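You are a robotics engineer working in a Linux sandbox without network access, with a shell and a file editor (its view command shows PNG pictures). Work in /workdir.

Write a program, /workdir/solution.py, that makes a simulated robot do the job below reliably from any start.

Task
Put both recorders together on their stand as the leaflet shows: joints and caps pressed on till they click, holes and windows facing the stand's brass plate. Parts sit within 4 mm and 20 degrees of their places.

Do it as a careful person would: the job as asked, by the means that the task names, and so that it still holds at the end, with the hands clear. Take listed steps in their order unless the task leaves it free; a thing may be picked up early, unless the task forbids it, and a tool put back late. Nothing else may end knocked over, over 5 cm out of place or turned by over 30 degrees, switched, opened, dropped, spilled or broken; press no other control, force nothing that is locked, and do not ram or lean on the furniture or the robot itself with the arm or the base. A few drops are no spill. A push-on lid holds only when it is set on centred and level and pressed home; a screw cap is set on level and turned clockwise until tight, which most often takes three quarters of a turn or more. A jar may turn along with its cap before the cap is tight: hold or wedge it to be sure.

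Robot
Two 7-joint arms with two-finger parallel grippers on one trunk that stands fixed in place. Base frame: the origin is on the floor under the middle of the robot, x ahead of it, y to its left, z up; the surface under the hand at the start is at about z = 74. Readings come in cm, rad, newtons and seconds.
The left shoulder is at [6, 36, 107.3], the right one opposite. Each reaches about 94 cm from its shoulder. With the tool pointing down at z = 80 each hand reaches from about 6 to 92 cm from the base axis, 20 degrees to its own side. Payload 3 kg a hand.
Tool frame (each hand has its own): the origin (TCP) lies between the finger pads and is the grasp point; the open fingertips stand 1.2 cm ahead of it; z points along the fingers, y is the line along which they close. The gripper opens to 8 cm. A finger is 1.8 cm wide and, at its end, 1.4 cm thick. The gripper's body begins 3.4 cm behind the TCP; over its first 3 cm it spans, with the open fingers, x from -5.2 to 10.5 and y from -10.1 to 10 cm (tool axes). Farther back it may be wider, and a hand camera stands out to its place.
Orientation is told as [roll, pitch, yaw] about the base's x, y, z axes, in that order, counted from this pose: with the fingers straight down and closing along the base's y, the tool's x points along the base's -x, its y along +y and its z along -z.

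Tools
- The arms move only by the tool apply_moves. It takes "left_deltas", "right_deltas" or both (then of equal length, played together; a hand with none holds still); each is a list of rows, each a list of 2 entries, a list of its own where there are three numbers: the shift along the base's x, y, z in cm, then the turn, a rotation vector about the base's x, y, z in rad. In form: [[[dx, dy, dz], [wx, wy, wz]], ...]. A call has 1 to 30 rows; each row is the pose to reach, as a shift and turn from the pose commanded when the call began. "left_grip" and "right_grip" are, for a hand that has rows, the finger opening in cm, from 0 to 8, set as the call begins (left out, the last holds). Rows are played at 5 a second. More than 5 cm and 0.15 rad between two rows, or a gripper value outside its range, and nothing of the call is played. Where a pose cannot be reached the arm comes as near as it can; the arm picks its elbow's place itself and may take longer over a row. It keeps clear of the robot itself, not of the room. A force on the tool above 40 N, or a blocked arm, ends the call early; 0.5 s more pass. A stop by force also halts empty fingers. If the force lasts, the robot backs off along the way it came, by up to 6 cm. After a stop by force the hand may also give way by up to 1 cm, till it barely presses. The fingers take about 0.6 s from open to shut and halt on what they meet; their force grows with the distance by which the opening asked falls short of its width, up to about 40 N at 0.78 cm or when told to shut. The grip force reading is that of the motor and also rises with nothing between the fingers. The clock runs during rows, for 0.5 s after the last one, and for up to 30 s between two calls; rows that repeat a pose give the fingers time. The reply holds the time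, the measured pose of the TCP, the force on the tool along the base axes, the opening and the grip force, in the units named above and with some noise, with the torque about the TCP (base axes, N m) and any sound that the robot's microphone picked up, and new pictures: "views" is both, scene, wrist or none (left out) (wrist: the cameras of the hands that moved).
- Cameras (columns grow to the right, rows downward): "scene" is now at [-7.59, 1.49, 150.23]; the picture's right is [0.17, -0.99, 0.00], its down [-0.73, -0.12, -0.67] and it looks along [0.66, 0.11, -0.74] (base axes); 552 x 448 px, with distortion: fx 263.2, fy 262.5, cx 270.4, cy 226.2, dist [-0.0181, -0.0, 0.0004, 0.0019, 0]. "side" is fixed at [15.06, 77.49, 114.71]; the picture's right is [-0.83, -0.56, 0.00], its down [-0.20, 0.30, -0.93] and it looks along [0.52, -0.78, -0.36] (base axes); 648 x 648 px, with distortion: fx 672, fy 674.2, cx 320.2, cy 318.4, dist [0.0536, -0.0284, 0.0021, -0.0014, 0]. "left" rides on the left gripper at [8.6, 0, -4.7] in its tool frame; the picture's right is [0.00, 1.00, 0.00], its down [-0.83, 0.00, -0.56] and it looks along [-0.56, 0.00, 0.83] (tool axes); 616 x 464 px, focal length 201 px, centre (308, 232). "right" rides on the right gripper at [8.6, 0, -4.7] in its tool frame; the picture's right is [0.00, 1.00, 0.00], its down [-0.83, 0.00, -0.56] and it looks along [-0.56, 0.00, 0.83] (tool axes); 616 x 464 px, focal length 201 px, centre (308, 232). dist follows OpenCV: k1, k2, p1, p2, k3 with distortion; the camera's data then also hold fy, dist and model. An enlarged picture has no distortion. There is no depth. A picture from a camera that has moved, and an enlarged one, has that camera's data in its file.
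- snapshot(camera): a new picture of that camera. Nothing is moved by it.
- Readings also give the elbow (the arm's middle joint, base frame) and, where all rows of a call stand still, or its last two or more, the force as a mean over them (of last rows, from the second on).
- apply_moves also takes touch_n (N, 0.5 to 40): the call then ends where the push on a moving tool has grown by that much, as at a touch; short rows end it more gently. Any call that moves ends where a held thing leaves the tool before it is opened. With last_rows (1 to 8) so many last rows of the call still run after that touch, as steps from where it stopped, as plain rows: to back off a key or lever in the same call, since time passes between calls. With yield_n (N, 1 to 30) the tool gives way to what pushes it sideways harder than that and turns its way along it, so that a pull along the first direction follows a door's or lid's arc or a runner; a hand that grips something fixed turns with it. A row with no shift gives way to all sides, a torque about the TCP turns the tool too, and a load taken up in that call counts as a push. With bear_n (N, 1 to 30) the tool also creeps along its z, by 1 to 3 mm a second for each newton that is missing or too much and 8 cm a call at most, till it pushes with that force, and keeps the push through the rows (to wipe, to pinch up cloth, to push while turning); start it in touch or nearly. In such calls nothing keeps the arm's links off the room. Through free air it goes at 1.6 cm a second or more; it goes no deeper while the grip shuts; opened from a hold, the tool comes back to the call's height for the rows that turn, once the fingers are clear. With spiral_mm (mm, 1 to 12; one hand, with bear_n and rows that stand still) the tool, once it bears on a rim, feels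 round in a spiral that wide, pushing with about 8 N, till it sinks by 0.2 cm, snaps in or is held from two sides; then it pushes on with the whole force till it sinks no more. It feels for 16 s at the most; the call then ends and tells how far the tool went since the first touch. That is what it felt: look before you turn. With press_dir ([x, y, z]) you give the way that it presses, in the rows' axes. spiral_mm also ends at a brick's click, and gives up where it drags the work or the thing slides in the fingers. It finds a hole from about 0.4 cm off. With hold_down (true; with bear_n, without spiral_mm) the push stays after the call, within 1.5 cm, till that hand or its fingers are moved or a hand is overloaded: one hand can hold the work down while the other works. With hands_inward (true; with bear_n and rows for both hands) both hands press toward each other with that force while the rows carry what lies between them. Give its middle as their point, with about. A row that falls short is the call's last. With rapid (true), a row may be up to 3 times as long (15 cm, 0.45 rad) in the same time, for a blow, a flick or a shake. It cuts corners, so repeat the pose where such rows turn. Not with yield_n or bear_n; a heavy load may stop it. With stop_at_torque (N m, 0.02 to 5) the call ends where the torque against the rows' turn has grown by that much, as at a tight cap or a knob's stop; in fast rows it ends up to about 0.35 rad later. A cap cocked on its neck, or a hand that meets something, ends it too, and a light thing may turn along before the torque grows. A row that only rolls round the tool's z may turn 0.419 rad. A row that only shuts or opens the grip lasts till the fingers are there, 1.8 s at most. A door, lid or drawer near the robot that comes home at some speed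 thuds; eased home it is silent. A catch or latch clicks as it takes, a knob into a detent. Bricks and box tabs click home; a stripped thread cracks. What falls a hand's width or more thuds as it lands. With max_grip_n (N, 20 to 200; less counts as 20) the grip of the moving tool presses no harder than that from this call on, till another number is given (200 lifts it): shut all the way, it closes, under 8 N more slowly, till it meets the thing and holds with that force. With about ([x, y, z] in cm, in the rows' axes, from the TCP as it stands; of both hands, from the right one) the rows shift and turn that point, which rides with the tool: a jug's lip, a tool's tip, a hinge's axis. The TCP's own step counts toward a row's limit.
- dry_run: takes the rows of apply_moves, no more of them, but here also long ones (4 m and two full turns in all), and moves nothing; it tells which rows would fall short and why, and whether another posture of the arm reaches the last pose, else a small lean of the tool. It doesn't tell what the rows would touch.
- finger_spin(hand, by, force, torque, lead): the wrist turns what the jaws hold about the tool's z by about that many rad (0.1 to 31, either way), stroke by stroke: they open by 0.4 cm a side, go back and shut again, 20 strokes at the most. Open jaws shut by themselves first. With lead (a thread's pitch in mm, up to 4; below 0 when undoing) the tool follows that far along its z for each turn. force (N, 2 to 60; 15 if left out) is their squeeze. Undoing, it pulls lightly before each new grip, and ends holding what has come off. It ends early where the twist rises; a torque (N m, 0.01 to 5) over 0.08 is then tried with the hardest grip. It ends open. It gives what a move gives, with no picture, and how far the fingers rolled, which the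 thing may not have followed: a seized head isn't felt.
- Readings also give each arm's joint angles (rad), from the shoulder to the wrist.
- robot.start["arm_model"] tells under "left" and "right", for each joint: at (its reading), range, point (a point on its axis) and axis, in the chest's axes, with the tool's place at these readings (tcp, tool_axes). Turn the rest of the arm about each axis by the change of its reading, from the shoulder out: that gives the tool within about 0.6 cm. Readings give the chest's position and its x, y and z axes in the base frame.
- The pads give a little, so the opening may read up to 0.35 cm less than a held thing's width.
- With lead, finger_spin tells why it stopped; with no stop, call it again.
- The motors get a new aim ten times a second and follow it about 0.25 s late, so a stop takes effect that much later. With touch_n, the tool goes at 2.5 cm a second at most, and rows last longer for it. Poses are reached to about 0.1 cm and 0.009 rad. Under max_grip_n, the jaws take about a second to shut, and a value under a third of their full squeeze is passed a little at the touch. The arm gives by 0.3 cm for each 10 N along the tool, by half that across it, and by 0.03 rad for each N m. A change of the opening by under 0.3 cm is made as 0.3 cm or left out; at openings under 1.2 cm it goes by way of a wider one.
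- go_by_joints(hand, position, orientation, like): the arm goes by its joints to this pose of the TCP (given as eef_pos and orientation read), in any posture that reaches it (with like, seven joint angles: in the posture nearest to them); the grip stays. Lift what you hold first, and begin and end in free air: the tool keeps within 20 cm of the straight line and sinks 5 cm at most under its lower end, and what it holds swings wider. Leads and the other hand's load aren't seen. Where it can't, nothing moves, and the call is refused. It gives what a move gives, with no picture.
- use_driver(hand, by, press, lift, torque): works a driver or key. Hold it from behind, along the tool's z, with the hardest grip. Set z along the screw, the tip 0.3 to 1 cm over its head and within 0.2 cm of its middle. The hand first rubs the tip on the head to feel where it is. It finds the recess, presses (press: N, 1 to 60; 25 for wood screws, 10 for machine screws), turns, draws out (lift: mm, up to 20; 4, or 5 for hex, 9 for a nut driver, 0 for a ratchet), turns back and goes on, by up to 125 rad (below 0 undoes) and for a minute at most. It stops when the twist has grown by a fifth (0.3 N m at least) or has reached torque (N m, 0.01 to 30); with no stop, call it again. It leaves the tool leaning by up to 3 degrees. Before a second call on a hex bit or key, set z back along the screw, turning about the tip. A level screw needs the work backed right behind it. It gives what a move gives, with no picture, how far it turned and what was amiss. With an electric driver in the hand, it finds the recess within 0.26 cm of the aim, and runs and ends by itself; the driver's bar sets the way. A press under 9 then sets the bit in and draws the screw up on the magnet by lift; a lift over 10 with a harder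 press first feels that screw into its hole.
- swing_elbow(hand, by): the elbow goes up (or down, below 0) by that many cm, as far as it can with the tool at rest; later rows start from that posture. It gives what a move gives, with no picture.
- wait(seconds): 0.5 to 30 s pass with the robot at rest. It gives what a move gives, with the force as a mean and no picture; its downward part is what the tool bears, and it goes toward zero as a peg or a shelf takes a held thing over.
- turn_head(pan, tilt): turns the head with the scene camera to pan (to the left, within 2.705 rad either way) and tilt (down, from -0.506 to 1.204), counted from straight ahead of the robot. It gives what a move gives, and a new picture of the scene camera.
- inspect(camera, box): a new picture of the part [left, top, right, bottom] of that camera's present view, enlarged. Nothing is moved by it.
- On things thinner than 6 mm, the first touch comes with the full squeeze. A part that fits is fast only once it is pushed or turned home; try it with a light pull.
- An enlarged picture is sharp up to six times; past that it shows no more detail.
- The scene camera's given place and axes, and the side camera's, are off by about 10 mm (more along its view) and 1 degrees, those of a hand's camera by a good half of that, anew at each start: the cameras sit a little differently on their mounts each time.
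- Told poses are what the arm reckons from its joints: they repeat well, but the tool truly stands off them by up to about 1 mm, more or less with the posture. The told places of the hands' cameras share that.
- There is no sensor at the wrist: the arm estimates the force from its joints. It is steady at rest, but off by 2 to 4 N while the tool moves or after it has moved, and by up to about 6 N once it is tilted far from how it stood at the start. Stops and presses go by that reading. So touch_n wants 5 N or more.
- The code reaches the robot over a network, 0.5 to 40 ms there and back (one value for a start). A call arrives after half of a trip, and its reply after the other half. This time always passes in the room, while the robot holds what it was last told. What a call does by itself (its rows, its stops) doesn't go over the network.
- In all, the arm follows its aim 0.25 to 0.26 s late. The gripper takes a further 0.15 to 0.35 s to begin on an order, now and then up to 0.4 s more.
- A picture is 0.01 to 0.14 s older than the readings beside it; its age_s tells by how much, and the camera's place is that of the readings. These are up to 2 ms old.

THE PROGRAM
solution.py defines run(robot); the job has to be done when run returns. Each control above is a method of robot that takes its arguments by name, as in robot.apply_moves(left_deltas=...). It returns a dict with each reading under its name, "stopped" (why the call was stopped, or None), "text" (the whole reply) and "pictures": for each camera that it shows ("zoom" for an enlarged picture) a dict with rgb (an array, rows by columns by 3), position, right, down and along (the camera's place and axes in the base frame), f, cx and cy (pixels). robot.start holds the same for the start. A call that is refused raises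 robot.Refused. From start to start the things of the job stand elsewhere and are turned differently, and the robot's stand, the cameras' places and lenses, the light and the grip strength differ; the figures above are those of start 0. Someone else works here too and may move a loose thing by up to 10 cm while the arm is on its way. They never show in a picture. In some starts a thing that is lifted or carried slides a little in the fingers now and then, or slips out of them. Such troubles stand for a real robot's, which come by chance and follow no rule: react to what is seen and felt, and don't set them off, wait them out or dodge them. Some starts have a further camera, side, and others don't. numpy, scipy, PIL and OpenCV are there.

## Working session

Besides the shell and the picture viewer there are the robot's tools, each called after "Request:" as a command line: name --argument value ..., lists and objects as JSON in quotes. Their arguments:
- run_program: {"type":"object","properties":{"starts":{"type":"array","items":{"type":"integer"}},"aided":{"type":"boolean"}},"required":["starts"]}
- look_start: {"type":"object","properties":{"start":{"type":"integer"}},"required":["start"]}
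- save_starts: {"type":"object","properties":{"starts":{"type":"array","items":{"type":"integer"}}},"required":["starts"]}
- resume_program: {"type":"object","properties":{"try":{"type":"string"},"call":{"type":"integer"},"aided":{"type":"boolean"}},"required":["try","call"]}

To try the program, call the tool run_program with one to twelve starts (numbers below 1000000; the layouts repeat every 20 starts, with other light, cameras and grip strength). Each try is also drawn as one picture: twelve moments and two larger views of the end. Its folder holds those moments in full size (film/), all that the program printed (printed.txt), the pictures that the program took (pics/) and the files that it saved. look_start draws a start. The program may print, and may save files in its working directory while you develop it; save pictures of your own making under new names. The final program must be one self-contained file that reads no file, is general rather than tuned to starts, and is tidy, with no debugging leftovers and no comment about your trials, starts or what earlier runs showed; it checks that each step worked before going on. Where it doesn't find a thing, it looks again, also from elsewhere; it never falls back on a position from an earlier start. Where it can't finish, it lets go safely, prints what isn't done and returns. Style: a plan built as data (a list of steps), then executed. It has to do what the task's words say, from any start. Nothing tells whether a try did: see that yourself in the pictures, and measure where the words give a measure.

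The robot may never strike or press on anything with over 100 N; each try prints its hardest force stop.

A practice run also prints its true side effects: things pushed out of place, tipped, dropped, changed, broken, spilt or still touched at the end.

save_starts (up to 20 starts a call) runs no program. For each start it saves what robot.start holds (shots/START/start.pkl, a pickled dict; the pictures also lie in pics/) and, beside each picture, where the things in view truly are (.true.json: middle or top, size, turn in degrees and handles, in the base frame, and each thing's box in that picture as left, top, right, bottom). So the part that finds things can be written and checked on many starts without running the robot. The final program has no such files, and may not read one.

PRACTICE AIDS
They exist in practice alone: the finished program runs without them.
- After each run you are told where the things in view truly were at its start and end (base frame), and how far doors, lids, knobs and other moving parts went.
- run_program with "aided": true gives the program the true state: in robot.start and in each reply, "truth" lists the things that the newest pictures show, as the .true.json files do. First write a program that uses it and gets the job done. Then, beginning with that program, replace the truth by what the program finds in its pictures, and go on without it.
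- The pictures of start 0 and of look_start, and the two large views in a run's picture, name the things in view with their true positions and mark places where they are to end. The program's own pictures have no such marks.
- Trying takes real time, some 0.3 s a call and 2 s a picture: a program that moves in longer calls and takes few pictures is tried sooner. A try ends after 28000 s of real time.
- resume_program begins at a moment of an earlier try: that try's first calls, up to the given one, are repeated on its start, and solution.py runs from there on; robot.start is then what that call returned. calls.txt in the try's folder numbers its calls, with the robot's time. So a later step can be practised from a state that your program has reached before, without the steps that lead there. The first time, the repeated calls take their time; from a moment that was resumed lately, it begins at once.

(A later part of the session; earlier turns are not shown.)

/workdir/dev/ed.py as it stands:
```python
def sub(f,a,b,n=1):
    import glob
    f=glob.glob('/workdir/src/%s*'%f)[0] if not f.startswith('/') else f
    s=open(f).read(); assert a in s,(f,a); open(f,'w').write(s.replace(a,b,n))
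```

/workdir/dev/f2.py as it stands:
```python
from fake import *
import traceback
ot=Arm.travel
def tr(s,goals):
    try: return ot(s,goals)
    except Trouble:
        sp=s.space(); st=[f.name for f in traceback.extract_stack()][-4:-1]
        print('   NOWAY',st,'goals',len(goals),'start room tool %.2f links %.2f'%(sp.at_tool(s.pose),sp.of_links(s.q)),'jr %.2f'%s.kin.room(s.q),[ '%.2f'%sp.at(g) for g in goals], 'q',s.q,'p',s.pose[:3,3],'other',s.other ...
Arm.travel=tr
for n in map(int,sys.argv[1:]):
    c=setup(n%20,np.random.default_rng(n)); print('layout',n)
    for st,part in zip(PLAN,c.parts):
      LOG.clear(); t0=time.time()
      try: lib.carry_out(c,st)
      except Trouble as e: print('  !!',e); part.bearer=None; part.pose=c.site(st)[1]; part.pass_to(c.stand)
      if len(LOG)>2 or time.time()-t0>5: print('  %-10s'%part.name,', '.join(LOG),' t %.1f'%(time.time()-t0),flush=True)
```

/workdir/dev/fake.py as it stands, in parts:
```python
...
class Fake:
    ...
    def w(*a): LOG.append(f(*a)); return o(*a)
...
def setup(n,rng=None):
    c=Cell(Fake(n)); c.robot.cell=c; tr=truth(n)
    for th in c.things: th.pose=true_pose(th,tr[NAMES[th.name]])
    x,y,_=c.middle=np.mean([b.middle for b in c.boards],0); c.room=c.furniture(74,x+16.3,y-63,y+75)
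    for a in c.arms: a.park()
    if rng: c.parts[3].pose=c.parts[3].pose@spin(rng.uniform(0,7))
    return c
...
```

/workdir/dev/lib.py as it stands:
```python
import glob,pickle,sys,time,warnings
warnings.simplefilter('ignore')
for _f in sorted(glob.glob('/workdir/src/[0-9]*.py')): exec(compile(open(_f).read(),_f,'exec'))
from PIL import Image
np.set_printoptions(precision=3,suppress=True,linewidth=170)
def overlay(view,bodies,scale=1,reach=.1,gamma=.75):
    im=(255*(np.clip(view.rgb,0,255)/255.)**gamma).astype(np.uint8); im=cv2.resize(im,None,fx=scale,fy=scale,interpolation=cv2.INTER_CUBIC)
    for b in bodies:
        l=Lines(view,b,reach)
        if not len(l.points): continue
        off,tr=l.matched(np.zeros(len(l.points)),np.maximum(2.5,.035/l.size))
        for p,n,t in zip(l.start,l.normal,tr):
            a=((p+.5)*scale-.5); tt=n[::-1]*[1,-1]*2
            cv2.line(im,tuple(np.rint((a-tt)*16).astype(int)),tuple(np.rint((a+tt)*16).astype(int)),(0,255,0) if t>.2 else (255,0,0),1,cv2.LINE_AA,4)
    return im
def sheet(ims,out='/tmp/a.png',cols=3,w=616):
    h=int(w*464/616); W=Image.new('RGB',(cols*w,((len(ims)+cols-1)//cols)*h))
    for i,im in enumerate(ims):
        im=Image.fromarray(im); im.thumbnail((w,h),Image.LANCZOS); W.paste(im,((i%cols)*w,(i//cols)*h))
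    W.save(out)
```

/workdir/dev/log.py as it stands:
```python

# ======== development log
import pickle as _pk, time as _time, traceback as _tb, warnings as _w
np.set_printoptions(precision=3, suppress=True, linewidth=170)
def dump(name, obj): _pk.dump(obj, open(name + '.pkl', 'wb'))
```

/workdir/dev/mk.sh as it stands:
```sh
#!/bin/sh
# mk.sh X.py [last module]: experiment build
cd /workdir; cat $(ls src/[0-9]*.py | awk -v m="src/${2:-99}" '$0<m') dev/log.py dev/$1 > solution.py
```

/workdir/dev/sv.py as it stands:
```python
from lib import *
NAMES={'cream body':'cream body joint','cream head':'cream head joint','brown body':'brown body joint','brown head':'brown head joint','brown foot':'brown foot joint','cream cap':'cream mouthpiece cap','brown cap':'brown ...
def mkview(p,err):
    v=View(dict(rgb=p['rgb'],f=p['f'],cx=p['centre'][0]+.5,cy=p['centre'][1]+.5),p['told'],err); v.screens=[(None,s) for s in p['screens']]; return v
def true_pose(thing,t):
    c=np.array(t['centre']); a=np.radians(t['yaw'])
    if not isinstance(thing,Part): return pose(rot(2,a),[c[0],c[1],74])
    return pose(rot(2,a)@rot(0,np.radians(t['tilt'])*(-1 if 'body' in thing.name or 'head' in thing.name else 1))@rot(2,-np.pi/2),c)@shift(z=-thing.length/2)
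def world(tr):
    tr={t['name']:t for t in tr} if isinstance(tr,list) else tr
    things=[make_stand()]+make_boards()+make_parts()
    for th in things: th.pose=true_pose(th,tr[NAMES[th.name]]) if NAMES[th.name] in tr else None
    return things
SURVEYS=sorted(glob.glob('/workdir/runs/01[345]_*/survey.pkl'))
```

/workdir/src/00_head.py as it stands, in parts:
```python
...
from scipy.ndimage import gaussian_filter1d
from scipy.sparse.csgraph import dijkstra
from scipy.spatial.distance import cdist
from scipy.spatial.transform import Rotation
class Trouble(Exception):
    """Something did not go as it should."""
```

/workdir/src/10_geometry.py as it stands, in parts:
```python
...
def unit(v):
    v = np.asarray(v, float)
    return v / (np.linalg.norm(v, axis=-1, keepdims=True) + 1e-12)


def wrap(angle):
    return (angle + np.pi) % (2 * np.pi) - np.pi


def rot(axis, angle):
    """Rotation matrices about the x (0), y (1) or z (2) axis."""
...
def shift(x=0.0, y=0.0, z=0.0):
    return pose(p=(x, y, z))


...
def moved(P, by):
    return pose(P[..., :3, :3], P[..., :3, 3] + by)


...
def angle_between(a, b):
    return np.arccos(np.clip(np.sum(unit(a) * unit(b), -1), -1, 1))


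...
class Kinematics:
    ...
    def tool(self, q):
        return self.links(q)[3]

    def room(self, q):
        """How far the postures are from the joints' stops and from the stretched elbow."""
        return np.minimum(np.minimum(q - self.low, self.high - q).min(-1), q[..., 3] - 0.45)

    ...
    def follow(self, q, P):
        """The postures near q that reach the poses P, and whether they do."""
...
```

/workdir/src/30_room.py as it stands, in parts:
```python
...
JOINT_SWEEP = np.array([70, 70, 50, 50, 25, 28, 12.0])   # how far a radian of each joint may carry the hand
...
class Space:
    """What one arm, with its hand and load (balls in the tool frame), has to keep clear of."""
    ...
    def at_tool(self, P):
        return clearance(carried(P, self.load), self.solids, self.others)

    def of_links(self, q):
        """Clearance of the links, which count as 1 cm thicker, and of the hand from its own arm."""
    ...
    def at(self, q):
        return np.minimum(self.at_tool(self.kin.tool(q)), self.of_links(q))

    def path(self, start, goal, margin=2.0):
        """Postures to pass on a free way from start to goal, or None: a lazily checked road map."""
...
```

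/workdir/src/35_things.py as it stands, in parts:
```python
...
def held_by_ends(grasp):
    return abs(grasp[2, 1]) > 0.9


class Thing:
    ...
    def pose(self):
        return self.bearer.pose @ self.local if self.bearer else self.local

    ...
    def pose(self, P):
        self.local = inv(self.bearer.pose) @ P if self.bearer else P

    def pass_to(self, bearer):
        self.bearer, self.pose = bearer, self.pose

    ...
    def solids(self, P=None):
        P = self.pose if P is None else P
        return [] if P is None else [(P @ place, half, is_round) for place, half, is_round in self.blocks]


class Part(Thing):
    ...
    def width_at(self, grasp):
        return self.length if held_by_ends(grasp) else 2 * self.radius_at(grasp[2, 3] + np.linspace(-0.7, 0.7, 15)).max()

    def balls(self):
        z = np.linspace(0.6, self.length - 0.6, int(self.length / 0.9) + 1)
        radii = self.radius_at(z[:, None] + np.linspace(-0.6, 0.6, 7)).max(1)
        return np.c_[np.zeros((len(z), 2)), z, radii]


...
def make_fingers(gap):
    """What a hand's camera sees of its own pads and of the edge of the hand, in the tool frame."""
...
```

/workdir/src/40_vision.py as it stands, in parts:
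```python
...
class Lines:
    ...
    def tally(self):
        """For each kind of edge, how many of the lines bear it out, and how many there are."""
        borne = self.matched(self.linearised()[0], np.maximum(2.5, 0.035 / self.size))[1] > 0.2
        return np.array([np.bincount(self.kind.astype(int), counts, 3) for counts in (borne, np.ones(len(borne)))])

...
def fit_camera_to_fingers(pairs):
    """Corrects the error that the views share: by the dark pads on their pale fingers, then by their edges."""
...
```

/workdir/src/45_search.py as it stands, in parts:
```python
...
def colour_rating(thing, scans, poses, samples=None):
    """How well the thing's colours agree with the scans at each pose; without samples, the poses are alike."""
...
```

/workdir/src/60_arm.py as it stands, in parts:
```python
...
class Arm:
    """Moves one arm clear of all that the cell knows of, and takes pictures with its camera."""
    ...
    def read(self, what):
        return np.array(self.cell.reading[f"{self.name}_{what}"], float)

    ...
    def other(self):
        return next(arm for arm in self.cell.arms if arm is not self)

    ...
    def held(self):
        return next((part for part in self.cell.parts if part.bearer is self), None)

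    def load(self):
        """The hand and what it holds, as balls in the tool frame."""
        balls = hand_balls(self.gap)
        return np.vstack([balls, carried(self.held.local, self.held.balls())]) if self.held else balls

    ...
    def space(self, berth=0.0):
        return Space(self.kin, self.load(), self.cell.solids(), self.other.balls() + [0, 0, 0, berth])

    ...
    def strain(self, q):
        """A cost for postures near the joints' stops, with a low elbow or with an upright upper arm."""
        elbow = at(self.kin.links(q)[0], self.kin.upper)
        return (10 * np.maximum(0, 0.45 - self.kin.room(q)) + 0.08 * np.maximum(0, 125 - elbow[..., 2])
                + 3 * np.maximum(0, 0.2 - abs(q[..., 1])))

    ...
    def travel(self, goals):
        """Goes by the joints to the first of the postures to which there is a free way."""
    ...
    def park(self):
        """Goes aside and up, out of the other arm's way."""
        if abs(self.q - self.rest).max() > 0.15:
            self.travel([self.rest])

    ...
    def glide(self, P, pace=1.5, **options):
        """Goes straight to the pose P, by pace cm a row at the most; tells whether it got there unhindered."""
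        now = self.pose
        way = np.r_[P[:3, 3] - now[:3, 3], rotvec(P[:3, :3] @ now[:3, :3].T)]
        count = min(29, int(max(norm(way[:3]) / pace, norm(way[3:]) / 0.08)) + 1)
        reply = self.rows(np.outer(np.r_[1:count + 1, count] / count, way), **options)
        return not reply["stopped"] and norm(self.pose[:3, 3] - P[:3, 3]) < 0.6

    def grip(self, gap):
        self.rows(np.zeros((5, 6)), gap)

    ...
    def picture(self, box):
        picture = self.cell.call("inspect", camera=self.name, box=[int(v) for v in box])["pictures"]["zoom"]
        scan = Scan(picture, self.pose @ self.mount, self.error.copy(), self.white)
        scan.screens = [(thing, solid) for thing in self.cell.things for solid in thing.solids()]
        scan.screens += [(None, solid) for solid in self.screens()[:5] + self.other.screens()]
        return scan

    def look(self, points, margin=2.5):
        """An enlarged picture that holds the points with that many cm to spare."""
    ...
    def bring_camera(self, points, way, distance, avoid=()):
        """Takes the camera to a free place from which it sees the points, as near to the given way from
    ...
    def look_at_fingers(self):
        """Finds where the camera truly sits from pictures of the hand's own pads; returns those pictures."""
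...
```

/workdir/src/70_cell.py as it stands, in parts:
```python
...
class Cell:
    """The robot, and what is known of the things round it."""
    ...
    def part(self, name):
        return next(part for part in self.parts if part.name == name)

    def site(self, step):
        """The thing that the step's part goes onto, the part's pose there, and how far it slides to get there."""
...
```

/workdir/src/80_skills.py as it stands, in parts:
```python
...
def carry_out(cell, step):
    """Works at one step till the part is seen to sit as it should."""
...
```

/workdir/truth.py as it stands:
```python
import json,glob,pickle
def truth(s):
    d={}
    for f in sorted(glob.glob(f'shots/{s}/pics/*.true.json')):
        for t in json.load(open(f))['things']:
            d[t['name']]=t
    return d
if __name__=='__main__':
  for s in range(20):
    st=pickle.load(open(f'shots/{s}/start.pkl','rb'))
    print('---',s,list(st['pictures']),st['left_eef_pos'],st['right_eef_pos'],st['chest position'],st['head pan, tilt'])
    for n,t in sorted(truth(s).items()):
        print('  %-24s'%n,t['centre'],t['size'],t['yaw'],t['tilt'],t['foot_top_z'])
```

View /tmp/a.png

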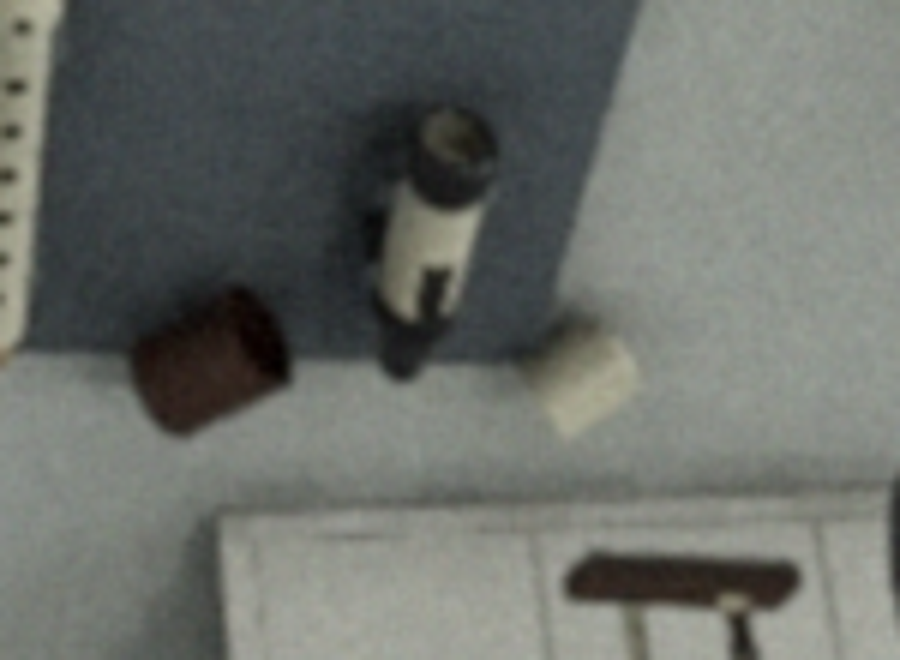

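```bash
cd /workdir/dev; cat > /tmp/e.py <<'E'
import sys; sys.path.insert(0,'/workdir/dev')
from ed import sub
sub('60','''        q = q[np.argsort(costs[free][index] + self.strain(q) + 0.7 * norm(q - self.q, axis=1))[:600]]
        q = q[(space.of_links(q) > 1) & (self.kin.room(q) > 0.1)]
        self.travel(q[::len(q) // 4 + 1])
''','''        q = q[np.argsort(costs[free][index] + self.strain(q) + 0.7 * norm(q - self.q, axis=1))]
        clear = (one for some in np.array_split(q, len(q) // 300 + 1) if len(some)
                 for one in some[(space.of_links(some) > 1) & (self.kin.room(some) > 0.1)])
        self.travel(islice(clear, 0, 200, 40))
''')
sub('00','from itertools import product','from itertools import islice, product')
sub('60','''        if abs(self.q - self.rest).max() > 0.15:
            self.travel([self.rest])
''','''        if abs(self.q - self.rest).max() > 0.15:
            try:
                self.travel([self.rest])
            except NoWay:
                self.other.travel([self.other.rest])
                self.travel([self.rest])
''')
sub('60','''raise Trouble(f"the {self.name} arm finds no free way")''','''raise NoWay(f"the {self.name} arm finds no free way")''')
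sub('60','space.path(self.q, goal) for','space.path(self.q, goal, self.cell.rng) for')
sub('00','''    """Something did not go as it should."""
''','''    """Something did not go as it should."""


class NoWay(Trouble):
    """An arm cannot get to where it should go."""
''')
sub('30','def path(self, start, goal, margin=2.0):','def path(self, start, goal, rng, margin=2.0):')
sub('30','''        kin, rng = self.kin, np.random.default_rng(1)
        ends = np.array([start, goal])
''','''        kin, ends = self.kin, np.array([start, goal])
''')
sub('30','''            t = rng.random((150, 1))
            drawn = start * (1 - t) + goal * t + rng.normal(0, spread, (150, 7)) - [0, 0.3, 0, 0, 0, 0, 0]
            drawn = drawn[kin.room(drawn) > 0.1]
            nodes += list(drawn[self.at(drawn) > margin][:30])
''','''            t = rng.random((150, 1))
            for middle, scale, count in ((start * (1 - t) + goal * t - [0, 0.3, 0, 0, 0, 0, 0], 1, 25),
                                         (start, 0.35, 8), (goal, 0.35, 8)):
                drawn = middle + rng.normal(0, spread * scale, (150, 7))
                drawn = drawn[kin.room(drawn) > 0.1][:6 * count]
                nodes += list(drawn[self.at(drawn) > margin][:count])
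''')
sub('80','''    for way in (part.pose[:3, 0], unit(at(helper.kin.tool(helper.rest), 0 * Z) - sight[0]) * [1, 1, 0]):
''','''    near_side = unit((helper.pose[:3, 3] - sight[0]) * [1, 1, 0])
    for way in (part.pose[:3, 0] if part.keyed else rot(2, -0.6 * helper.side) @ near_side, near_side):
''')
sub('60','''        pairs = []
        for gap in (2.5, 8.0):
            self.grip(gap)
            scan, fingers = self.picture(np.r_[self.centre - [150, -8], self.centre + [150, 232]]), make_fingers(self.gap)
            scan.error, scan.screens, fingers.pose = self.error, [], self.pose
            pairs.append((scan, fingers))
        return pairs if fit_camera_to_fingers(pairs) else None
''','''        for aside in (0, 8, -12, -20):
            self.glide(moved(self.kin.tool(self.rest), aside * self.side * Y), pace=4)
            pairs = []
            for gap in (2.5, 8.0):
                self.grip(gap)
                scan, fingers = self.picture(np.r_[self.centre - [150, -8], self.centre + [150, 232]]), make_fingers(self.gap)
                scan.error, scan.screens, fingers.pose = self.error, [], self.pose
                pairs.append((scan, fingers))
            if fit_camera_to_fingers(pairs):
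                return pairs
        raise Trouble(f"the {self.name} camera does not make out its own fingers")
''')
sub('70','''        fingers = []
        for arm in self.arms:
            arm.park()
            fingers += arm.look_at_fingers()
''','''        for arm in self.arms:
            arm.park()
        fingers = [pair for arm in self.arms for pair in arm.look_at_fingers()]
''')
sub('80','''STIFFNESS = 25.0    # N for each cm that the arm is sent on against a stop


''','')
E
python /tmp/e.py
cat > spy.py <<'E'

# ======== development spy
import sys as _sys, os as _os
_NAMES={'cream body':'cream body joint','cream head':'cream head joint','brown body':'brown body joint','brown head':'brown head joint','brown foot':'brown foot joint','cream cap':'cream mouthpiece cap','brown cap':'brown mouthpiece cap','stand':'recorder stand','sopranino board':'sopranino parts board','descant board':'descant parts board'}
_S=dict(n=0,truth={},pics=[],cell=None,depth=0,log=open('log.txt','w'),t0=_time.process_time())
def _say(*a):
    c=_S['cell']; print('%4d %6.1f c%5.1f'%(_S['n'],c.reading['clock'] if c else 0,_time.process_time()-_S['t0']),' '*_S['depth'],*a,file=_S['log'],flush=True)
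_print=print
def print(*a,**k):
    if 'file' not in k: _say('>>>',*a)
    _print(*a,**k)
def _err(th):
    t=_S['truth'].get(_NAMES.get(th.name))
    if th.pose is None: return 'None'
    if not t: return '%s'%np.round(th.middle,1)
    d=th.middle-t['centre']
    if not isinstance(th,Part): return 'err %s yaw %.1f'%(np.round(d[:2],2),np.degrees(wrap(np.arctan2(th.pose[1,0],th.pose[0,0])-np.radians(t['yaw']))))
    tilt=np.degrees(angle_between(th.pose[:3,2],Z)); s='err %s tilt %.0f/%d'%(np.round(d,2),tilt,t['tilt'])
    if tilt<25 and th.keyed: s+=' yaw %.0f'%np.degrees(wrap(np.arctan2(th.pose[1,0],th.pose[0,0])+np.pi/2-np.radians(t['yaw'])))
    return s+(' age %d'%(_S['n']-t['n']) if _S['n']-t['n']>6 else '')
def _tal(th): return ' '.join('%d/%d'%(a,b) for a,b in th.tally.T)
_call=Cell.call
def _c(self,tool,**k):
    _S['cell']=self; _S['n']+=1
    try: r=_call(self,tool,**k)
    except self.robot.Refused as e: _say('REFUSED',tool,str(e)[:200]); _S['n']-=1; raise
    for t in r.get('truth') or []: _S['truth'][t['name']]=dict(t,n=_S['n'])
    heard=[l for l in r['text'].split('\n') if 'heard' in l or 'short' in l]
    if r.get('stopped') or heard: _say('!',tool,r.get('stopped'),*[h[:200] for h in heard])
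    if _S.get('press'): a=_S['press']; _say('  z %.2f f %s gap %.2f'%(a.pose[2,3]-_S['seat'],np.round(a.force,1),a.gap))
    return r
Cell.call=_c
_pic=Arm.picture
def _p(self,box):
    s=_pic(self,box); s.n=_S['n']; c=self.cell
    _S['pics'].append(dict(n=s.n,arm=self.name,f=s.f,centre=s.centre,told=s.told,error=s.error.copy(),white=s.white,tool=self.pose,gap=self.gap,screens=[(o.name if o else None,b) for o,b in s.screens],
        things={t.name:(t.pose,t.marks,getattr(t.bearer,'name',None)) for t in c.things},truth={k:v for k,v in _S['truth'].items()},stack=[f.name for f in _tb.extract_stack() if not f.name.startswith('_')][-5:]))
    return s
Arm.picture=_p
def _spy(name,before=None,after=None,owner=None):
    o=getattr(owner,name) if owner else globals()[name]
    def _w(*a,**k):
        if before: _say(name,before(*a,**k))
        _S['depth']+=bool(before)
        try: r=o(*a,**k)
        finally: _S['depth']-=bool(before)
        if after: _say(name+':',after(r,*a,**k))
        return r
    setattr(owner,name,_w) if owner else globals().__setitem__(name,_w)
def _g(g): return 'z%.1f t%.0f a%.0f s%.1f'%(g[2,3],np.degrees(np.arcsin(-np.clip(g[2,2],-1,1))),np.degrees(np.arctan2(-g[1,2],-g[0,2])),np.hypot(*g[:2,3]))+(' ENDS' if held_by_ends(g) else '')
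_ns=lambda scans:[getattr(s,'n',None) for s in scans]
_spy('carry_out',lambda c,s:s.part.upper())
_spy('take',lambda a,p,g:(a.name,_g(g)),lambda r,a,p,g:'gap %.2f want %.2f'%(a.gap,p.width_at(g)-.15))
_spy('hand_over',lambda *a:''); _spy('set_down',lambda *a:''); _spy('mount',lambda a,st,pl,po,t:(a.name,'any turn'*t))
_spy('recognised',None,lambda r,t:'%s %s %s %s'%(bool(r),t.name,_tal(t),_err(t)))
_spy('check_hold',None,lambda r,a:'slid %.2f %s'%(r,_g(inv(a.held.local))))
_spy('settle',None,lambda r,t,sc,*a:'%s %s %s %s col %.2f %s'%(bool(r),t.name,_ns(sc),_tal(t),colour_rating(t,sc,t.pose[None])[0] if t.pose is not None else 0,_err(t)))
_spy('find_marks',None,lambda r,p,sc:'%s %s %s %s'%(bool(r),_ns(sc),_tal(p),_err(p)))
_spy('measure',None,lambda r,sc,p,b:'%s %s'%(r,_ns(sc)))
_spy('misfit',None,lambda r,p,g:'aside %.2f height %.2f lean %.3f turn %.2f'%r)
_spy('examine',lambda c,p,g:p.name,None,Cell); _spy('survey',lambda c,w,*a:w.name,None,Cell)
_spy('get_bearings',lambda c:'',lambda r,c:''.join('\n      %s %s'%(t.name,_err(t)) for t in c.things),Cell)
_press=press
def press(arm,seat,*a):
    _say('press from',np.round(arm.force,1),_err(arm.held)); _S['press']=arm; _S['seat']=seat[2,3]
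    try: return _press(arm,seat,*a)
    finally: _S['press']=None
_run=run
def run(robot):
    for t in robot.start.get('truth') or []: _S['truth'][t['name']]=dict(t,n=0)
    try: _run(robot)
    except Exception: _say(_tb.format_exc()); raise
    finally: dump('pics',_S['pics']); _say('end')
E
(timeout 550 python f2.py 2 7 8 9 > /tmp/o1 2>&1 &  timeout 550 python f2.py 11 12 13 16 > /tmp/o2 2>&1; wait); cat /tmp/o1 /tmp/o2 | uniq | cut -c1-260 | awk '!s[$0]++' | head -60; sh mk.sh spy.py
```

```text
layout 2
   NOWAY ['<module>', 'carry_out', 'fetch'] goals 1 start room tool 4.00 links 3.00 jr 0.47 ['3.00'] q [ 1.186  1.255 -0.609  1.045 -0.867  1.595 -1.025] p [67.166 -2.041 91.625] other [ 40.   -38.   112.28]
brown head: the left arm finds no free way
  brown head take l z5.0 t-15 a-15 s0.4, mount  t 10.7
layout 7
   NOWAY ['carry_out', 'fetch', 'park'] goals 1 start room tool 0.23 links 2.65 jr 0.41 ['3.00'] q [ 0.351  0.584 -0.45   2.623  1.912  2.01   0.316] p [ 44.868 -20.278  87.756] other [53.841  0.243 93.437]
layout 8
   NOWAY ['<module>', 'carry_out', 'fetch'] goals 1 start room tool 4.00 links 3.00 jr 0.59 ['2.58'] q [ 0.824  0.476 -0.169  2.339 -2.27   1.293 -0.201] p [59.988 11.878 89.525] other [ 39.99 -38.   112.29]
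layout 9
   NOWAY ['<module>', 'carry_out', 'fetch'] goals 1 start room tool 4.00 links 2.78 jr 0.65 ['3.00'] q [ 0.575  1.078  0.783  1.179 -1.461  2.29  -0.675] p [52.82  -5.81  95.437] other [ 40.   -37.99 112.3 ]
   NOWAY ['carry_out', 'fetch', 'park'] goals 1 start room tool 4.00 links 2.69 jr 0.58 ['3.00'] q [ 1.373  1.143 -0.542  1.129 -0.978  2.096 -1.075] p [ 52.82   -5.81  100.863] other [ 52.44   -2.734 123.494]
   NOWAY ['carry_out', 'fetch', 'park'] goals 1 start room tool 4.00 links 2.69 jr 0.58 ['3.00'] q [ 1.373  1.143 -0.542  1.129 -0.978  2.096 -1.075] p [ 52.82   -5.81  100.863] other [ 40.   -37.99 112.3 ]
brown cap: the left arm finds no free way
  brown cap  take r z1.8 t-0 a165 s0.8, mount  t 6.1
layout 11
  brown foot take l z4.8 t-0 a128 s0.8, mount*, take l z4.8 t90 a-45 s0.0, mount  t 3.2
layout 12
  brown body take l z8.4 t-0 a-0 s0.0, take r z15.3 t-0 a-150 s0.0, mount  t 5.0
  brown head take l z5.2 t-15 a-0 s0.0, take r z8.6 t15 a180 s0.0, mount  t 5.1
layout 13
  cream body take r z9.5 t-0 a-0 s0.0, mount*, take l z11.9 t30 a45 s0.0, mount  t 4.8
  cream head take r z0.8 t-0 a-0 s0.0, take l z6.3 t-0 a180 s0.0, mount  t 5.5
Traceback (most recent call last):
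  File "/workdir/dev/f2.py", line 5, in tr
    try: return ot(s,goals)
                ~~^^^^^^^^^
  File "/workdir/src/60_arm.py", line 107, in travel
    raise NoWay(f"the {self.name} arm finds no free way")
lib.NoWay: the right arm finds no free way

During handling of the above exception, another exception occurred:
  File "/workdir/dev/f2.py", line 14, in <module>
    try: lib.carry_out(c,st)
         ~~~~~~~~~~~~~^^^^^^
  File "/workdir/src/80_skills.py", line 178, in carry_out
    scans = deliver(part.bearer, step)
  File "/workdir/src/80_skills.py", line 163, in deliver
    return move(arm, *arguments)
  File "/workdir/dev/fake.py", line 32, in w
    def w(*a): LOG.append(f(*a)); return o(*a)
                                         ~^^^^
  File "/workdir/src/80_skills.py", line 129, in mount
    ways.append(helper.bring_camera(sight, way + 0.3 * Z, 20 + 0.6 * part.length, ways))
                ~~~~~~~~~~~~~~~~~~~^^^^^^^^^^^^^^^^^^^^^^^^^^^^^^^^^^^^^^^^^^^^^^^^^^^^
  File "/workdir/src/60_arm.py", line 188, in bring_camera
    self.travel(islice(clear, 0, 200, 40))
    ~~~~~~~~~~~^^^^^^^^^^^^^^^^^^^^^^^^^^^
  File "/workdir/dev/f2.py", line 8, in tr
    print('   NOWAY',st,'goals',len(goals),'start room tool %.2f links %.2f'%(sp.at_tool(s.pose),sp.of_links(s.q)),'jr %.2f'%s.kin.room(s.q),[ '%.2f'%sp.at(g) for g in goals], 'q',s.q,'p',s.pose[:3,3],'other',s.other.pose[:3,3]); raise
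                                ~~~^^^^^^^
TypeError: object of type 'itertools.islice' has no len()
```

```bash
cd /workdir/dev; cat > f4.py <<'E'
from fake import *
ot=Arm.travel; cases=[]
def tr(s,goals):
    goals=list(goals); sp=s.space(); q=s.q
    t=time.time()
    try: r=ot(s,goals); ok=True
    except Trouble: ok=False; raise
    finally:
        if goals and (not ok or time.time()-t>.15): cases.append((s.kin,sp.load,sp.solids,sp.others,q,goals[0],ok,time.time()-t))
Arm.travel=tr
for n in map(int,sys.argv[2:]):
    c=setup(n%20,np.random.default_rng(n))
    for st,part in zip(PLAN,c.parts):
      try: lib.carry_out(c,st)
      except Trouble as e: part.bearer=None; part.pose=c.site(st)[1]; part.pass_to(c.stand)
pickle.dump(cases,open(sys.argv[1],'wb')); print(len(cases),sum(not c[6] for c in cases),sum(c[7] for c in cases))
E
(timeout 550 python f4.py /tmp/c1.pkl 2 7 8 9 > /tmp/o1 2>&1 &  timeout 550 python f4.py /tmp/c2.pkl 13 15 16 18 > /tmp/o2 2>&1; wait); tail -n 3 /tmp/o1 /tmp/o2
cat > f5.py <<'E'
from lib import *
for c in pickle.load(open('/tmp/c1.pkl','rb'))+pickle.load(open('/tmp/c2.pkl','rb')):
    if c[6]: continue
    sp=Space(*c[:4]); kin=c[0]; a,b=c[4:6]; print(a,b,kin.tool(a)[:3,3],kin.tool(b)[:3,3])
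    q=np.linspace(a,b,12); print('  tool',sp.at_tool(kin.tool(q)).round(1),'links',sp.of_links(q).round(1))
    l,ok=kin.follow(a,moved(kin.tool(a),16*Z)); q=np.linspace(a,l[0],8);print('  lift',ok,sp.at(q).round(1), kin.room(l))
E
python f5.py
```

```text
==> /tmp/o1 <==
brown head: the left arm finds no free way
brown cap: the left arm finds no free way
30 7 25.166127681732178

==> /tmp/o2 <==
cream head: the left arm finds no free way
cream head: the left arm finds no free way
30 6 21.611344814300537
[ 1.186  1.255 -0.609  1.045 -0.867  1.595 -1.025] [-0.375  0.959  0.64   1.544 -0.445  0.541 -2.885] [67.166 -2.041 91.625] [79.981 22.127 83.651]
  tool [ 4.   0.1 -1.5 -3.4 -4.6 -5.6 -6.2 -5.3 -3.2 -0.6 -0.   4. ] links [ 3.   3.   3.   0.9 -3.1 -5.5 -6.6 -2.1  2.8  3.   3.   3. ]
  lift [ True] [3. 3. 3. 3. 3. 3. 3. 3.] [0.718]
[ 1.186  1.255 -0.609  1.045 -0.867  1.595 -1.025] [-0.375  0.959  0.64   1.544 -0.445  0.541 -2.885] [67.166 -2.041 91.625] [79.981 22.127 83.651]
  tool [ 4.   0.1 -1.5 -3.4 -4.6 -5.6 -6.2 -5.3 -3.2 -0.6 -0.   4. ] links [ 3.   3.   3.   0.9 -3.1 -5.5 -6.6 -2.1  2.8  3.   3.   3. ]
  lift [ True] [3. 3. 3. 3. 3. 3. 3. 3.] [0.718]
[ 0.351  0.584 -0.45   2.623  1.912  2.01   0.316] [ 0.019 -0.694 -0.065  2.574 -0.044  1.261 -0.017] [ 44.868 -20.278  87.756] [ 39.99 -38.   112.3 ]
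  tool [ 0.2 -3.  -3.7 -3.8 -6.5 -6.3 -4.4 -2.1  0.8  4.   4.   4. ] links [2.6 3.  3.  3.  2.3 2.7 3.  3.  3.  3.  3.  3. ]
  lift [ True] [ 0.2 -1.1 -1.6 -1.9 -4.1 -5.5 -4.9 -5.3] [0.219]
[ 0.824  0.476 -0.169  2.339 -2.27   1.293 -0.201] [-0.528  0.913  0.832  1.658 -0.806  0.947 -2.531] [59.988 11.878 89.525] [72.5 25.1 83.7]
  tool [ 4.   2.8  1.8  1.  -0.7 -1.7 -2.3 -1.9 -2.5 -2.7 -1.3  2.6] links [ 3.   3.   3.   3.   3.   3.   3.   0.5 -2.8 -4.8  0.2  3. ]
  lift [ True] [3. 3. 3. 3. 3. 3. 3. 3.] [0.615]
[ 0.575  1.078  0.783  1.179 -1.461  2.29  -0.675] [ 0.403  0.622 -0.177  1.931  0.061  0.348 -2.873] [52.82  -5.81  95.437] [71.392 21.369 83.461]
  tool [ 4.   3.4  1.9  0.4 -1.3 -2.3 -3.  -1.2 -2.3  0.5  2.7  4. ] links [ 2.8  3.   3.   3.   3.   0.  -4.4 -4.9 -3.6 -2.2  1.9  3. ]
  lift [ True] [ 2.8  2.6  1.5  0.5 -0.1 -2.  -3.6 -4.3] [0.673]
[ 1.373  1.143 -0.542  1.129 -0.978  2.096 -1.075] [ 0.019 -0.694 -0.065  2.574 -0.044  1.261 -0.017] [ 52.82   -5.81  100.863] [ 40.    38.01 112.3 ]
  tool [ 4.  -0.5 -2.9 -1.6  2.8  4.   4.   4.   4.   4.   4.   4. ] links [ 2.7  3.   1.7 -2.2 -1.1  0.3  1.5  3.   3.   3.   3.   3. ]
  lift [ True] [2.7 2.5 2.2 2.  1.8 1.5 1.3 0.4] [0.753]
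[ 1.373  1.143 -0.542  1.129 -0.978  2.096 -1.075] [ 0.019 -0.694 -0.065  2.574 -0.044  1.261 -0.017] [ 52.82   -5.81  100.863] [ 40.    38.01 112.3 ]
  tool [ 4.  -0.5 -2.9 -1.6  2.8  4.   4.   4.   4.   4.   4.   4. ] links [ 2.7  3.   1.7 -2.2 -0.2  3.   3.   3.   3.   3.   3.   3. ]
  lift [ True] [ 2.7  2.5  2.2  2.   1.8  0.8 -0.3 -1.1] [0.753]
[-1.692 -0.708  2.299  2.334 -2.36   1.281  0.175] [ 0.019 -0.694 -0.065  2.574 -0.044  1.261 -0.017] [ 62.623 -12.471  94.613] [ 40.01 -37.98 112.29]
  tool [4. 4. 4. 4. 4. 4. 4. 4. 4. 4. 4. 4.] links [ 2.4  0.1 -2.3 -4.8 -7.2 -6.8 -4.6 -2.   1.   3.   3.   3. ]
  lift [ True] [2.4 1.6 1.  0.7 1.1 2.2 3.  3. ] [0.272]
[-1.692 -0.708  2.299  2.334 -2.36   1.281  0.175] [ 0.019 -0.694 -0.065  2.574 -0.044  1.261 -0.017] [ 62.623 -12.471  94.613] [ 40.01 -37.98 112.29]
  tool [4. 4. 4. 4. 4. 4. 4. 4. 4. 4. 4. 4.] links [ 2.4  0.1 -2.3 -4.8 -7.2 -6.8 -4.6 -2.   1.   3.   3.   3. ]
  lift [ True] [2.4 1.6 1.  0.7 1.1 2.2 3.  3. ] [0.272]
[-1.692 -0.708  2.299  2.334 -2.36   1.281  0.175] [ 0.019 -0.694 -0.065  2.574 -0.044  1.261 -0.017] [ 62.623 -12.471  94.613] [ 40.01 -37.98 112.29]
  tool [4. 4. 4. 4. 4. 4. 4. 4. 4. 4. 4. 4.] links [ 2.4  0.1 -2.3 -4.8 -7.2 -6.8 -4.6 -2.   1.   3.   3.   3. ]
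  lift [ True] [2.4 1.6 1.  0.7 1.1 2.2 3.  3. ] [0.272]
[-1.692 -0.708  2.299  2.334 -2.36   1.281  0.175] [ 0.019 -0.694 -0.065  2.574 -0.044  1.261 -0.017] [ 62.623 -12.471  94.613] [ 40.01 -37.98 112.29]
  tool [4. 4. 4. 4. 4. 4. 4. 4. 4. 4. 4. 4.] links [ 2.4  0.1 -2.3 -4.8 -7.2 -6.8 -4.6 -2.   1.   3.   3.   3. ]
  lift [ True] [2.4 1.6 1.  0.7 1.1 2.2 3.  3. ] [0.272]
[-1.692 -0.708  2.299  2.334 -2.36   1.281  0.175] [ 0.019 -0.694 -0.065  2.574 -0.044  1.261 -0.017] [ 62.623 -12.471  94.613] [ 40.01 -37.98 112.29]
  tool [4. 4. 4. 4. 4. 4. 4. 4. 4. 4. 4. 4.] links [ 2.4  0.1 -2.3 -4.8 -7.2 -6.8 -4.6 -2.   1.   3.   3.   3. ]
  lift [ True] [2.4 1.6 1.  0.7 1.1 2.2 3.  3. ] [0.272]
[ 1.373  1.17  -0.582  1.106 -0.884  2.192 -1.092] [ 0.019 -0.694 -0.065  2.574 -0.044  1.261 -0.017] [ 51.274  -3.82  100.747] [ 40.01  37.98 112.3 ]
  tool [ 4.  -1.1 -2.1 -3.6  0.6  4.   4.   4.   4.   4.   4.   4. ] links [ 2.6  3.  -0.  -0.9 -1.1  1.1  3.   3.   3.   3.   3.   3. ]
  lift [ True] [2.6 2.6 2.6 2.4 2.1 1.9 1.6 1.4] [0.736]
```

```bash
cd /workdir/dev; cat > /tmp/e.py <<'E'
import sys; sys.path.insert(0,'/workdir/dev')
from ed import sub
f='/workdir/src/30_room.py'; s=open(f).read(); i=s.index('    def path(self')
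s=s[:i]+'''    def path(self, start, goal, rng, margin=2.0):
        """Postures to pass on a free way from start to goal, or None: trees grow from both till they meet."""
        kin, ends = self.kin, np.array([start, goal])
        end_room = self.at(ends)

        def free(a, b, count=None):
            q = np.linspace(a, b, count or int(np.max(abs(b - a) @ JOINT_SWEEP, initial=0) / 2) + 3)
            away = abs(q[..., None, :] - ends) @ JOINT_SWEEP
            return (self.at(q) >= np.minimum(margin, (end_room - 0.25 + 0.05 * away).min(-1))).all(0)

        def joined(a, b):
            return free(a, b, 12) and free(a, b)

        def branch(tree, k):
            return [] if k < 0 else [tree[k, :7], *branch(tree, int(tree[k, 7]))]

        if joined(start, goal):
            return [goal]
        trees, scale = [np.r_[q, -1][None] for q in ends], np.sqrt(JOINT_SWEEP)     # rows: posture, parent
        for turn in range(120):
            tree, other = trees[turn % 2], trees[1 - turn % 2]
            if turn < 2:
                P = kin.tool(tree[0, :7])
                lifts = np.array([7 * Z, 16 * Z, -8 * P[:3, 2], 10 * Z - 12 * P[:3, 2], 8 * Z - 15 * X])
                near, new = np.zeros(5, int), kin.follow(tree[[0] * 5, :7], moved(P, lifts))[0]
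            else:
                t = rng.random((20, 1))
                aims = start * t + goal * (1 - t) + rng.normal(0, 0.8, (20, 7)) - [0, 0.4, 0, 0, 0, 0, 0]
                near = cdist(aims * scale, tree[:, :7] * scale).argmin(1)
                way = aims - tree[near, :7]
                new = tree[near, :7] + way * rng.uniform(10, 70, (20, 1)) / (abs(way) @ JOINT_SWEEP)[:, None]
            good = (kin.room(new) > 0.06) & free(tree[near, :7], new, 4)
            if good.any():
                good[good] = free(tree[near[good], :7], new[good])
            tree = trees[turn % 2] = np.vstack([tree, np.c_[new, near][good]])
            apart = cdist(new[good] * scale, other[:, :7] * scale)
            for k in np.argsort(apart.min(1))[:4]:
                if joined(new[good][k], other[apart[k].argmin(), :7]):
                    way = branch(tree, len(tree) - good.sum() + k)[::-1] + branch(other, apart[k].argmin())
                    way, stops = way[::-1 if turn % 2 else 1], [0]
                    while (here := stops[-1]) < len(way) - 1:
                        stops.append(next(n for n in range(len(way) - 1, here, -1)
                                          if n == here + 1 or joined(way[here], way[n])))
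                    return [way[n] for n in stops[1:]]
        return None


'''
open(f,'w').write(s)
sub('00','from scipy.sparse.csgraph import dijkstra\n','')
sub('60','''self.strain(q) + 0.7 * norm(q - self.q, axis=1))]''','''self.strain(q) + 0.5 * norm(q - self.q, axis=1)
                         + 0.5 * norm((q - self.rest)[:, :3], axis=1))]''')
E
python /tmp/e.py; cat > f5.py <<'E'
from lib import *
R=[]
for c in pickle.load(open('/tmp/c1.pkl','rb'))+pickle.load(open('/tmp/c2.pkl','rb')):
    sp=Space(*c[:4]); t=time.time(); w=sp.path(*c[4:6],np.random.default_rng(0)); R.append('%d:%s/%.1f'%(c[6],len(w) if w else 'X',time.time()-t))
print(' '.join(R))
E
python f5.py
```

```text
1:2/0.1 1:3/0.1 0:4/0.2 0:4/0.2 1:4/0.2 1:2/0.1 1:2/0.1 1:2/0.0 1:4/0.2 1:2/0.1 0:X/2.3 1:2/0.2 1:3/0.3 0:4/0.2 1:4/0.2 1:3/0.1 1:3/0.1 1:2/0.0 1:3/0.1 1:3/0.2 1:3/0.1 1:2/0.0 0:4/0.1 1:4/0.1 1:2/0.1 0:4/0.6 1:2/0.0 0:3/0.5 1:3/0.5 1:3/0.1 1:2/0.1 1:2/0.0 1:2/0.1 1:3/0.1 1:4/0.1 1:2/0.0 1:2/0.0 1:3/0.1 1:3/0.1 1:2/0.1 0:4/0.3 0:4/0.2 0:4/0.2 0:4/0.2 0:4/0.2 1:4/0.2 1:2/0.0 1:3/0.2 1:4/0.3 1:3/0.1 1:4/0.2 1:3/0.1 0:3/0.6 1:3/0.2 1:3/0.1 1:3/0.1 1:2/0.1 1:3/0.1 1:2/0.1 1:3/0.1
```

```bash
cd /workdir/dev; cat > /tmp/e.py <<'E'
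import sys; sys.path.insert(0,'/workdir/dev')
from ed import sub
sub('60','''    def space(self, berth=0.0):
        return Space(self.kin, self.load(), self.cell.solids(), self.other.balls() + [0, 0, 0, berth])
''','''    def space(self, berth=0.0, reserved=()):
        """The room left by the other arm, where it stands and in the postures reserved for it."""
        others = np.vstack([self.other.balls(q) for q in (self.other.q, *reserved)])
        return Space(self.kin, self.load(), self.cell.solids(), others + [0, 0, 0, berth])
''')
sub('60','def bring_camera(self, points, way, distance, avoid=()):','def bring_camera(self, points, way, distance, avoid=(), reserved=()):')
sub('60','self.space(berth=4)','self.space(2.5, reserved)')
sub('80','''    scans, ways = [arm.look(sight)], []
''','''    scans, ways = [arm.look(sight)], []
    reserved = arm.kin.follow([arm.q] * 2, place @ inv(part.local) @ [shift(), shift(z=-STANDOFF)])[0]
''')
sub('80','20 + 0.6 * part.length, ways))','20 + 0.6 * part.length, ways, reserved))')
E
python /tmp/e.py; sh mk.sh spy.py; timeout 200 python f2.py 7
```

```text
layout 7Traceback (most recent call last):
  File "/workdir/dev/f2.py", line 5, in tr
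    try: return ot(s,goals)
                ~~^^^^^^^^^
  File "/workdir/src/60_arm.py", line 109, in travel
    raise NoWay(f"the {self.name} arm finds no free way")
lib.NoWay: the right arm finds no free way

During handling of the above exception, another exception occurred:

Traceback (most recent call last):
  File "/workdir/dev/f2.py", line 14, in <module>
    try: lib.carry_out(c,st)
         ~~~~~~~~~~~~~^^^^^^
  File "/workdir/src/80_skills.py", line 179, in carry_out
    scans = deliver(part.bearer, step)
  File "/workdir/src/80_skills.py", line 164, in deliver
    return move(arm, *arguments)
  File "/workdir/dev/fake.py", line 32, in w
    def w(*a): LOG.append(f(*a)); return o(*a)
                                         ~^^^^
  File "/workdir/src/80_skills.py", line 130, in mount
    ways.append(helper.bring_camera(sight, way + 0.3 * Z, 20 + 0.6 * part.length, ways, reserved))
                ~~~~~~~~~~~~~~~~~~~^^^^^^^^^^^^^^^^^^^^^^^^^^^^^^^^^^^^^^^^^^^^^^^^^^^^^^^^^^^^^^
  File "/workdir/src/60_arm.py", line 191, in bring_camera
    self.travel(islice(clear, 0, 200, 40))
    ~~~~~~~~~~~^^^^^^^^^^^^^^^^^^^^^^^^^^^
  File "/workdir/dev/f2.py", line 8, in tr
    print('   NOWAY',st,'goals',len(goals),'start room tool %.2f links %.2f'%(sp.at_tool(s.pose),sp.of_links(s.q)),'jr %.2f'%s.kin.room(s.q),[ '%.2f'%sp.at(g) for g in goals], 'q',s.q,'p',s.pose[:3,3],'other',s.other.pose[:3,3]); raise
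                                ~~~^^^^^^^
TypeError: object of type 'itertools.islice' has no len()
```

Request:
run_program --starts '[0]' --aided true

```text
start 0: the program ran to its end; ended at 681 s after 487 calls; force stops 0; side effects: none; picture: runs/016_start0/film.png
truly, at the start (base frame, cm): recorder stand middle [56.7, 8.6, 76.9], turned -55.0 degrees; cream body joint middle [63.3, -22.5, 76.4], turned -89.0 degrees; brown foot joint middle [52.2, 27.3, 77.5], turned -106.0 degrees; cream head joint middle [67.1, -11.4, 76.4], turned -89.0 degrees; cream mouthpiece cap middle [73.1, -7.1, 75.7], turned 98.0 degrees; brown body joint middle [63.4, 38.9, 76.6], turned -94.0 degrees; brown head joint middle [67.5, 29.6, 76.7], turned -93.0 degrees; brown mouthpiece cap middle [56.6, -7.2, 76.0], turned 46.0 degrees; sopranino parts board middle [63.3, -16.5, 75.2], turned -89.0 degrees; descant parts board middle [63.4, 34.4, 75.3], turned -94.0 degrees; recorder leaflet middle [92.3, 7.3, 87.3], turned -83.0 degrees
truly, at the end (base frame, cm): recorder stand middle [56.7, 8.6, 76.9], turned -55.0 degrees; cream body joint middle [60.2, 4.9, 85.0], turned -56.0 degrees; brown foot joint middle [54.4, 13.1, 79.5], turned -55.0 degrees; cream head joint middle [60.2, 4.9, 96.6], turned -55.0 degrees; cream mouthpiece cap middle [60.2, 4.9, 100.2], turned 170.0 degrees; brown body joint middle [54.4, 13.2, 90.1], turned -54.0 degrees; brown head joint middle [54.5, 13.2, 103.2], turned -55.0 degrees; brown mouthpiece cap middle [54.5, 13.2, 108.0], turned -19.0 degrees; closet door middle [32.7, -61.6, 105.6], slid to 88.0 (shut 0.0, open 88.0); descant parts board middle [63.4, 34.7, 75.3], turned -93.0 degrees
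truly, parts that move: closet door slides from 0 (shut) to 880 (open) mm: 880 at the start, 880 to 880 on the way, 880 at the end
The cream body sits on the thin peg.
The cream head sits on the cream body.
The cream cap sits on the cream head.
The brown foot sits on the thick peg.
brown body: the brown body is not where it was
The brown body sits on the brown foot.
brown head: the brown head is not between the fingers as it should be
brown head: the brown head is not between the fingers as it should be
brown head: the brown head is not between the fingers as it should be
brown head: the brown head is not between the fingers as it should be
brown head: the brown head is not between the fingers as it should be
The brown head sits on the brown body.
The brown cap sits on the brown head.
```

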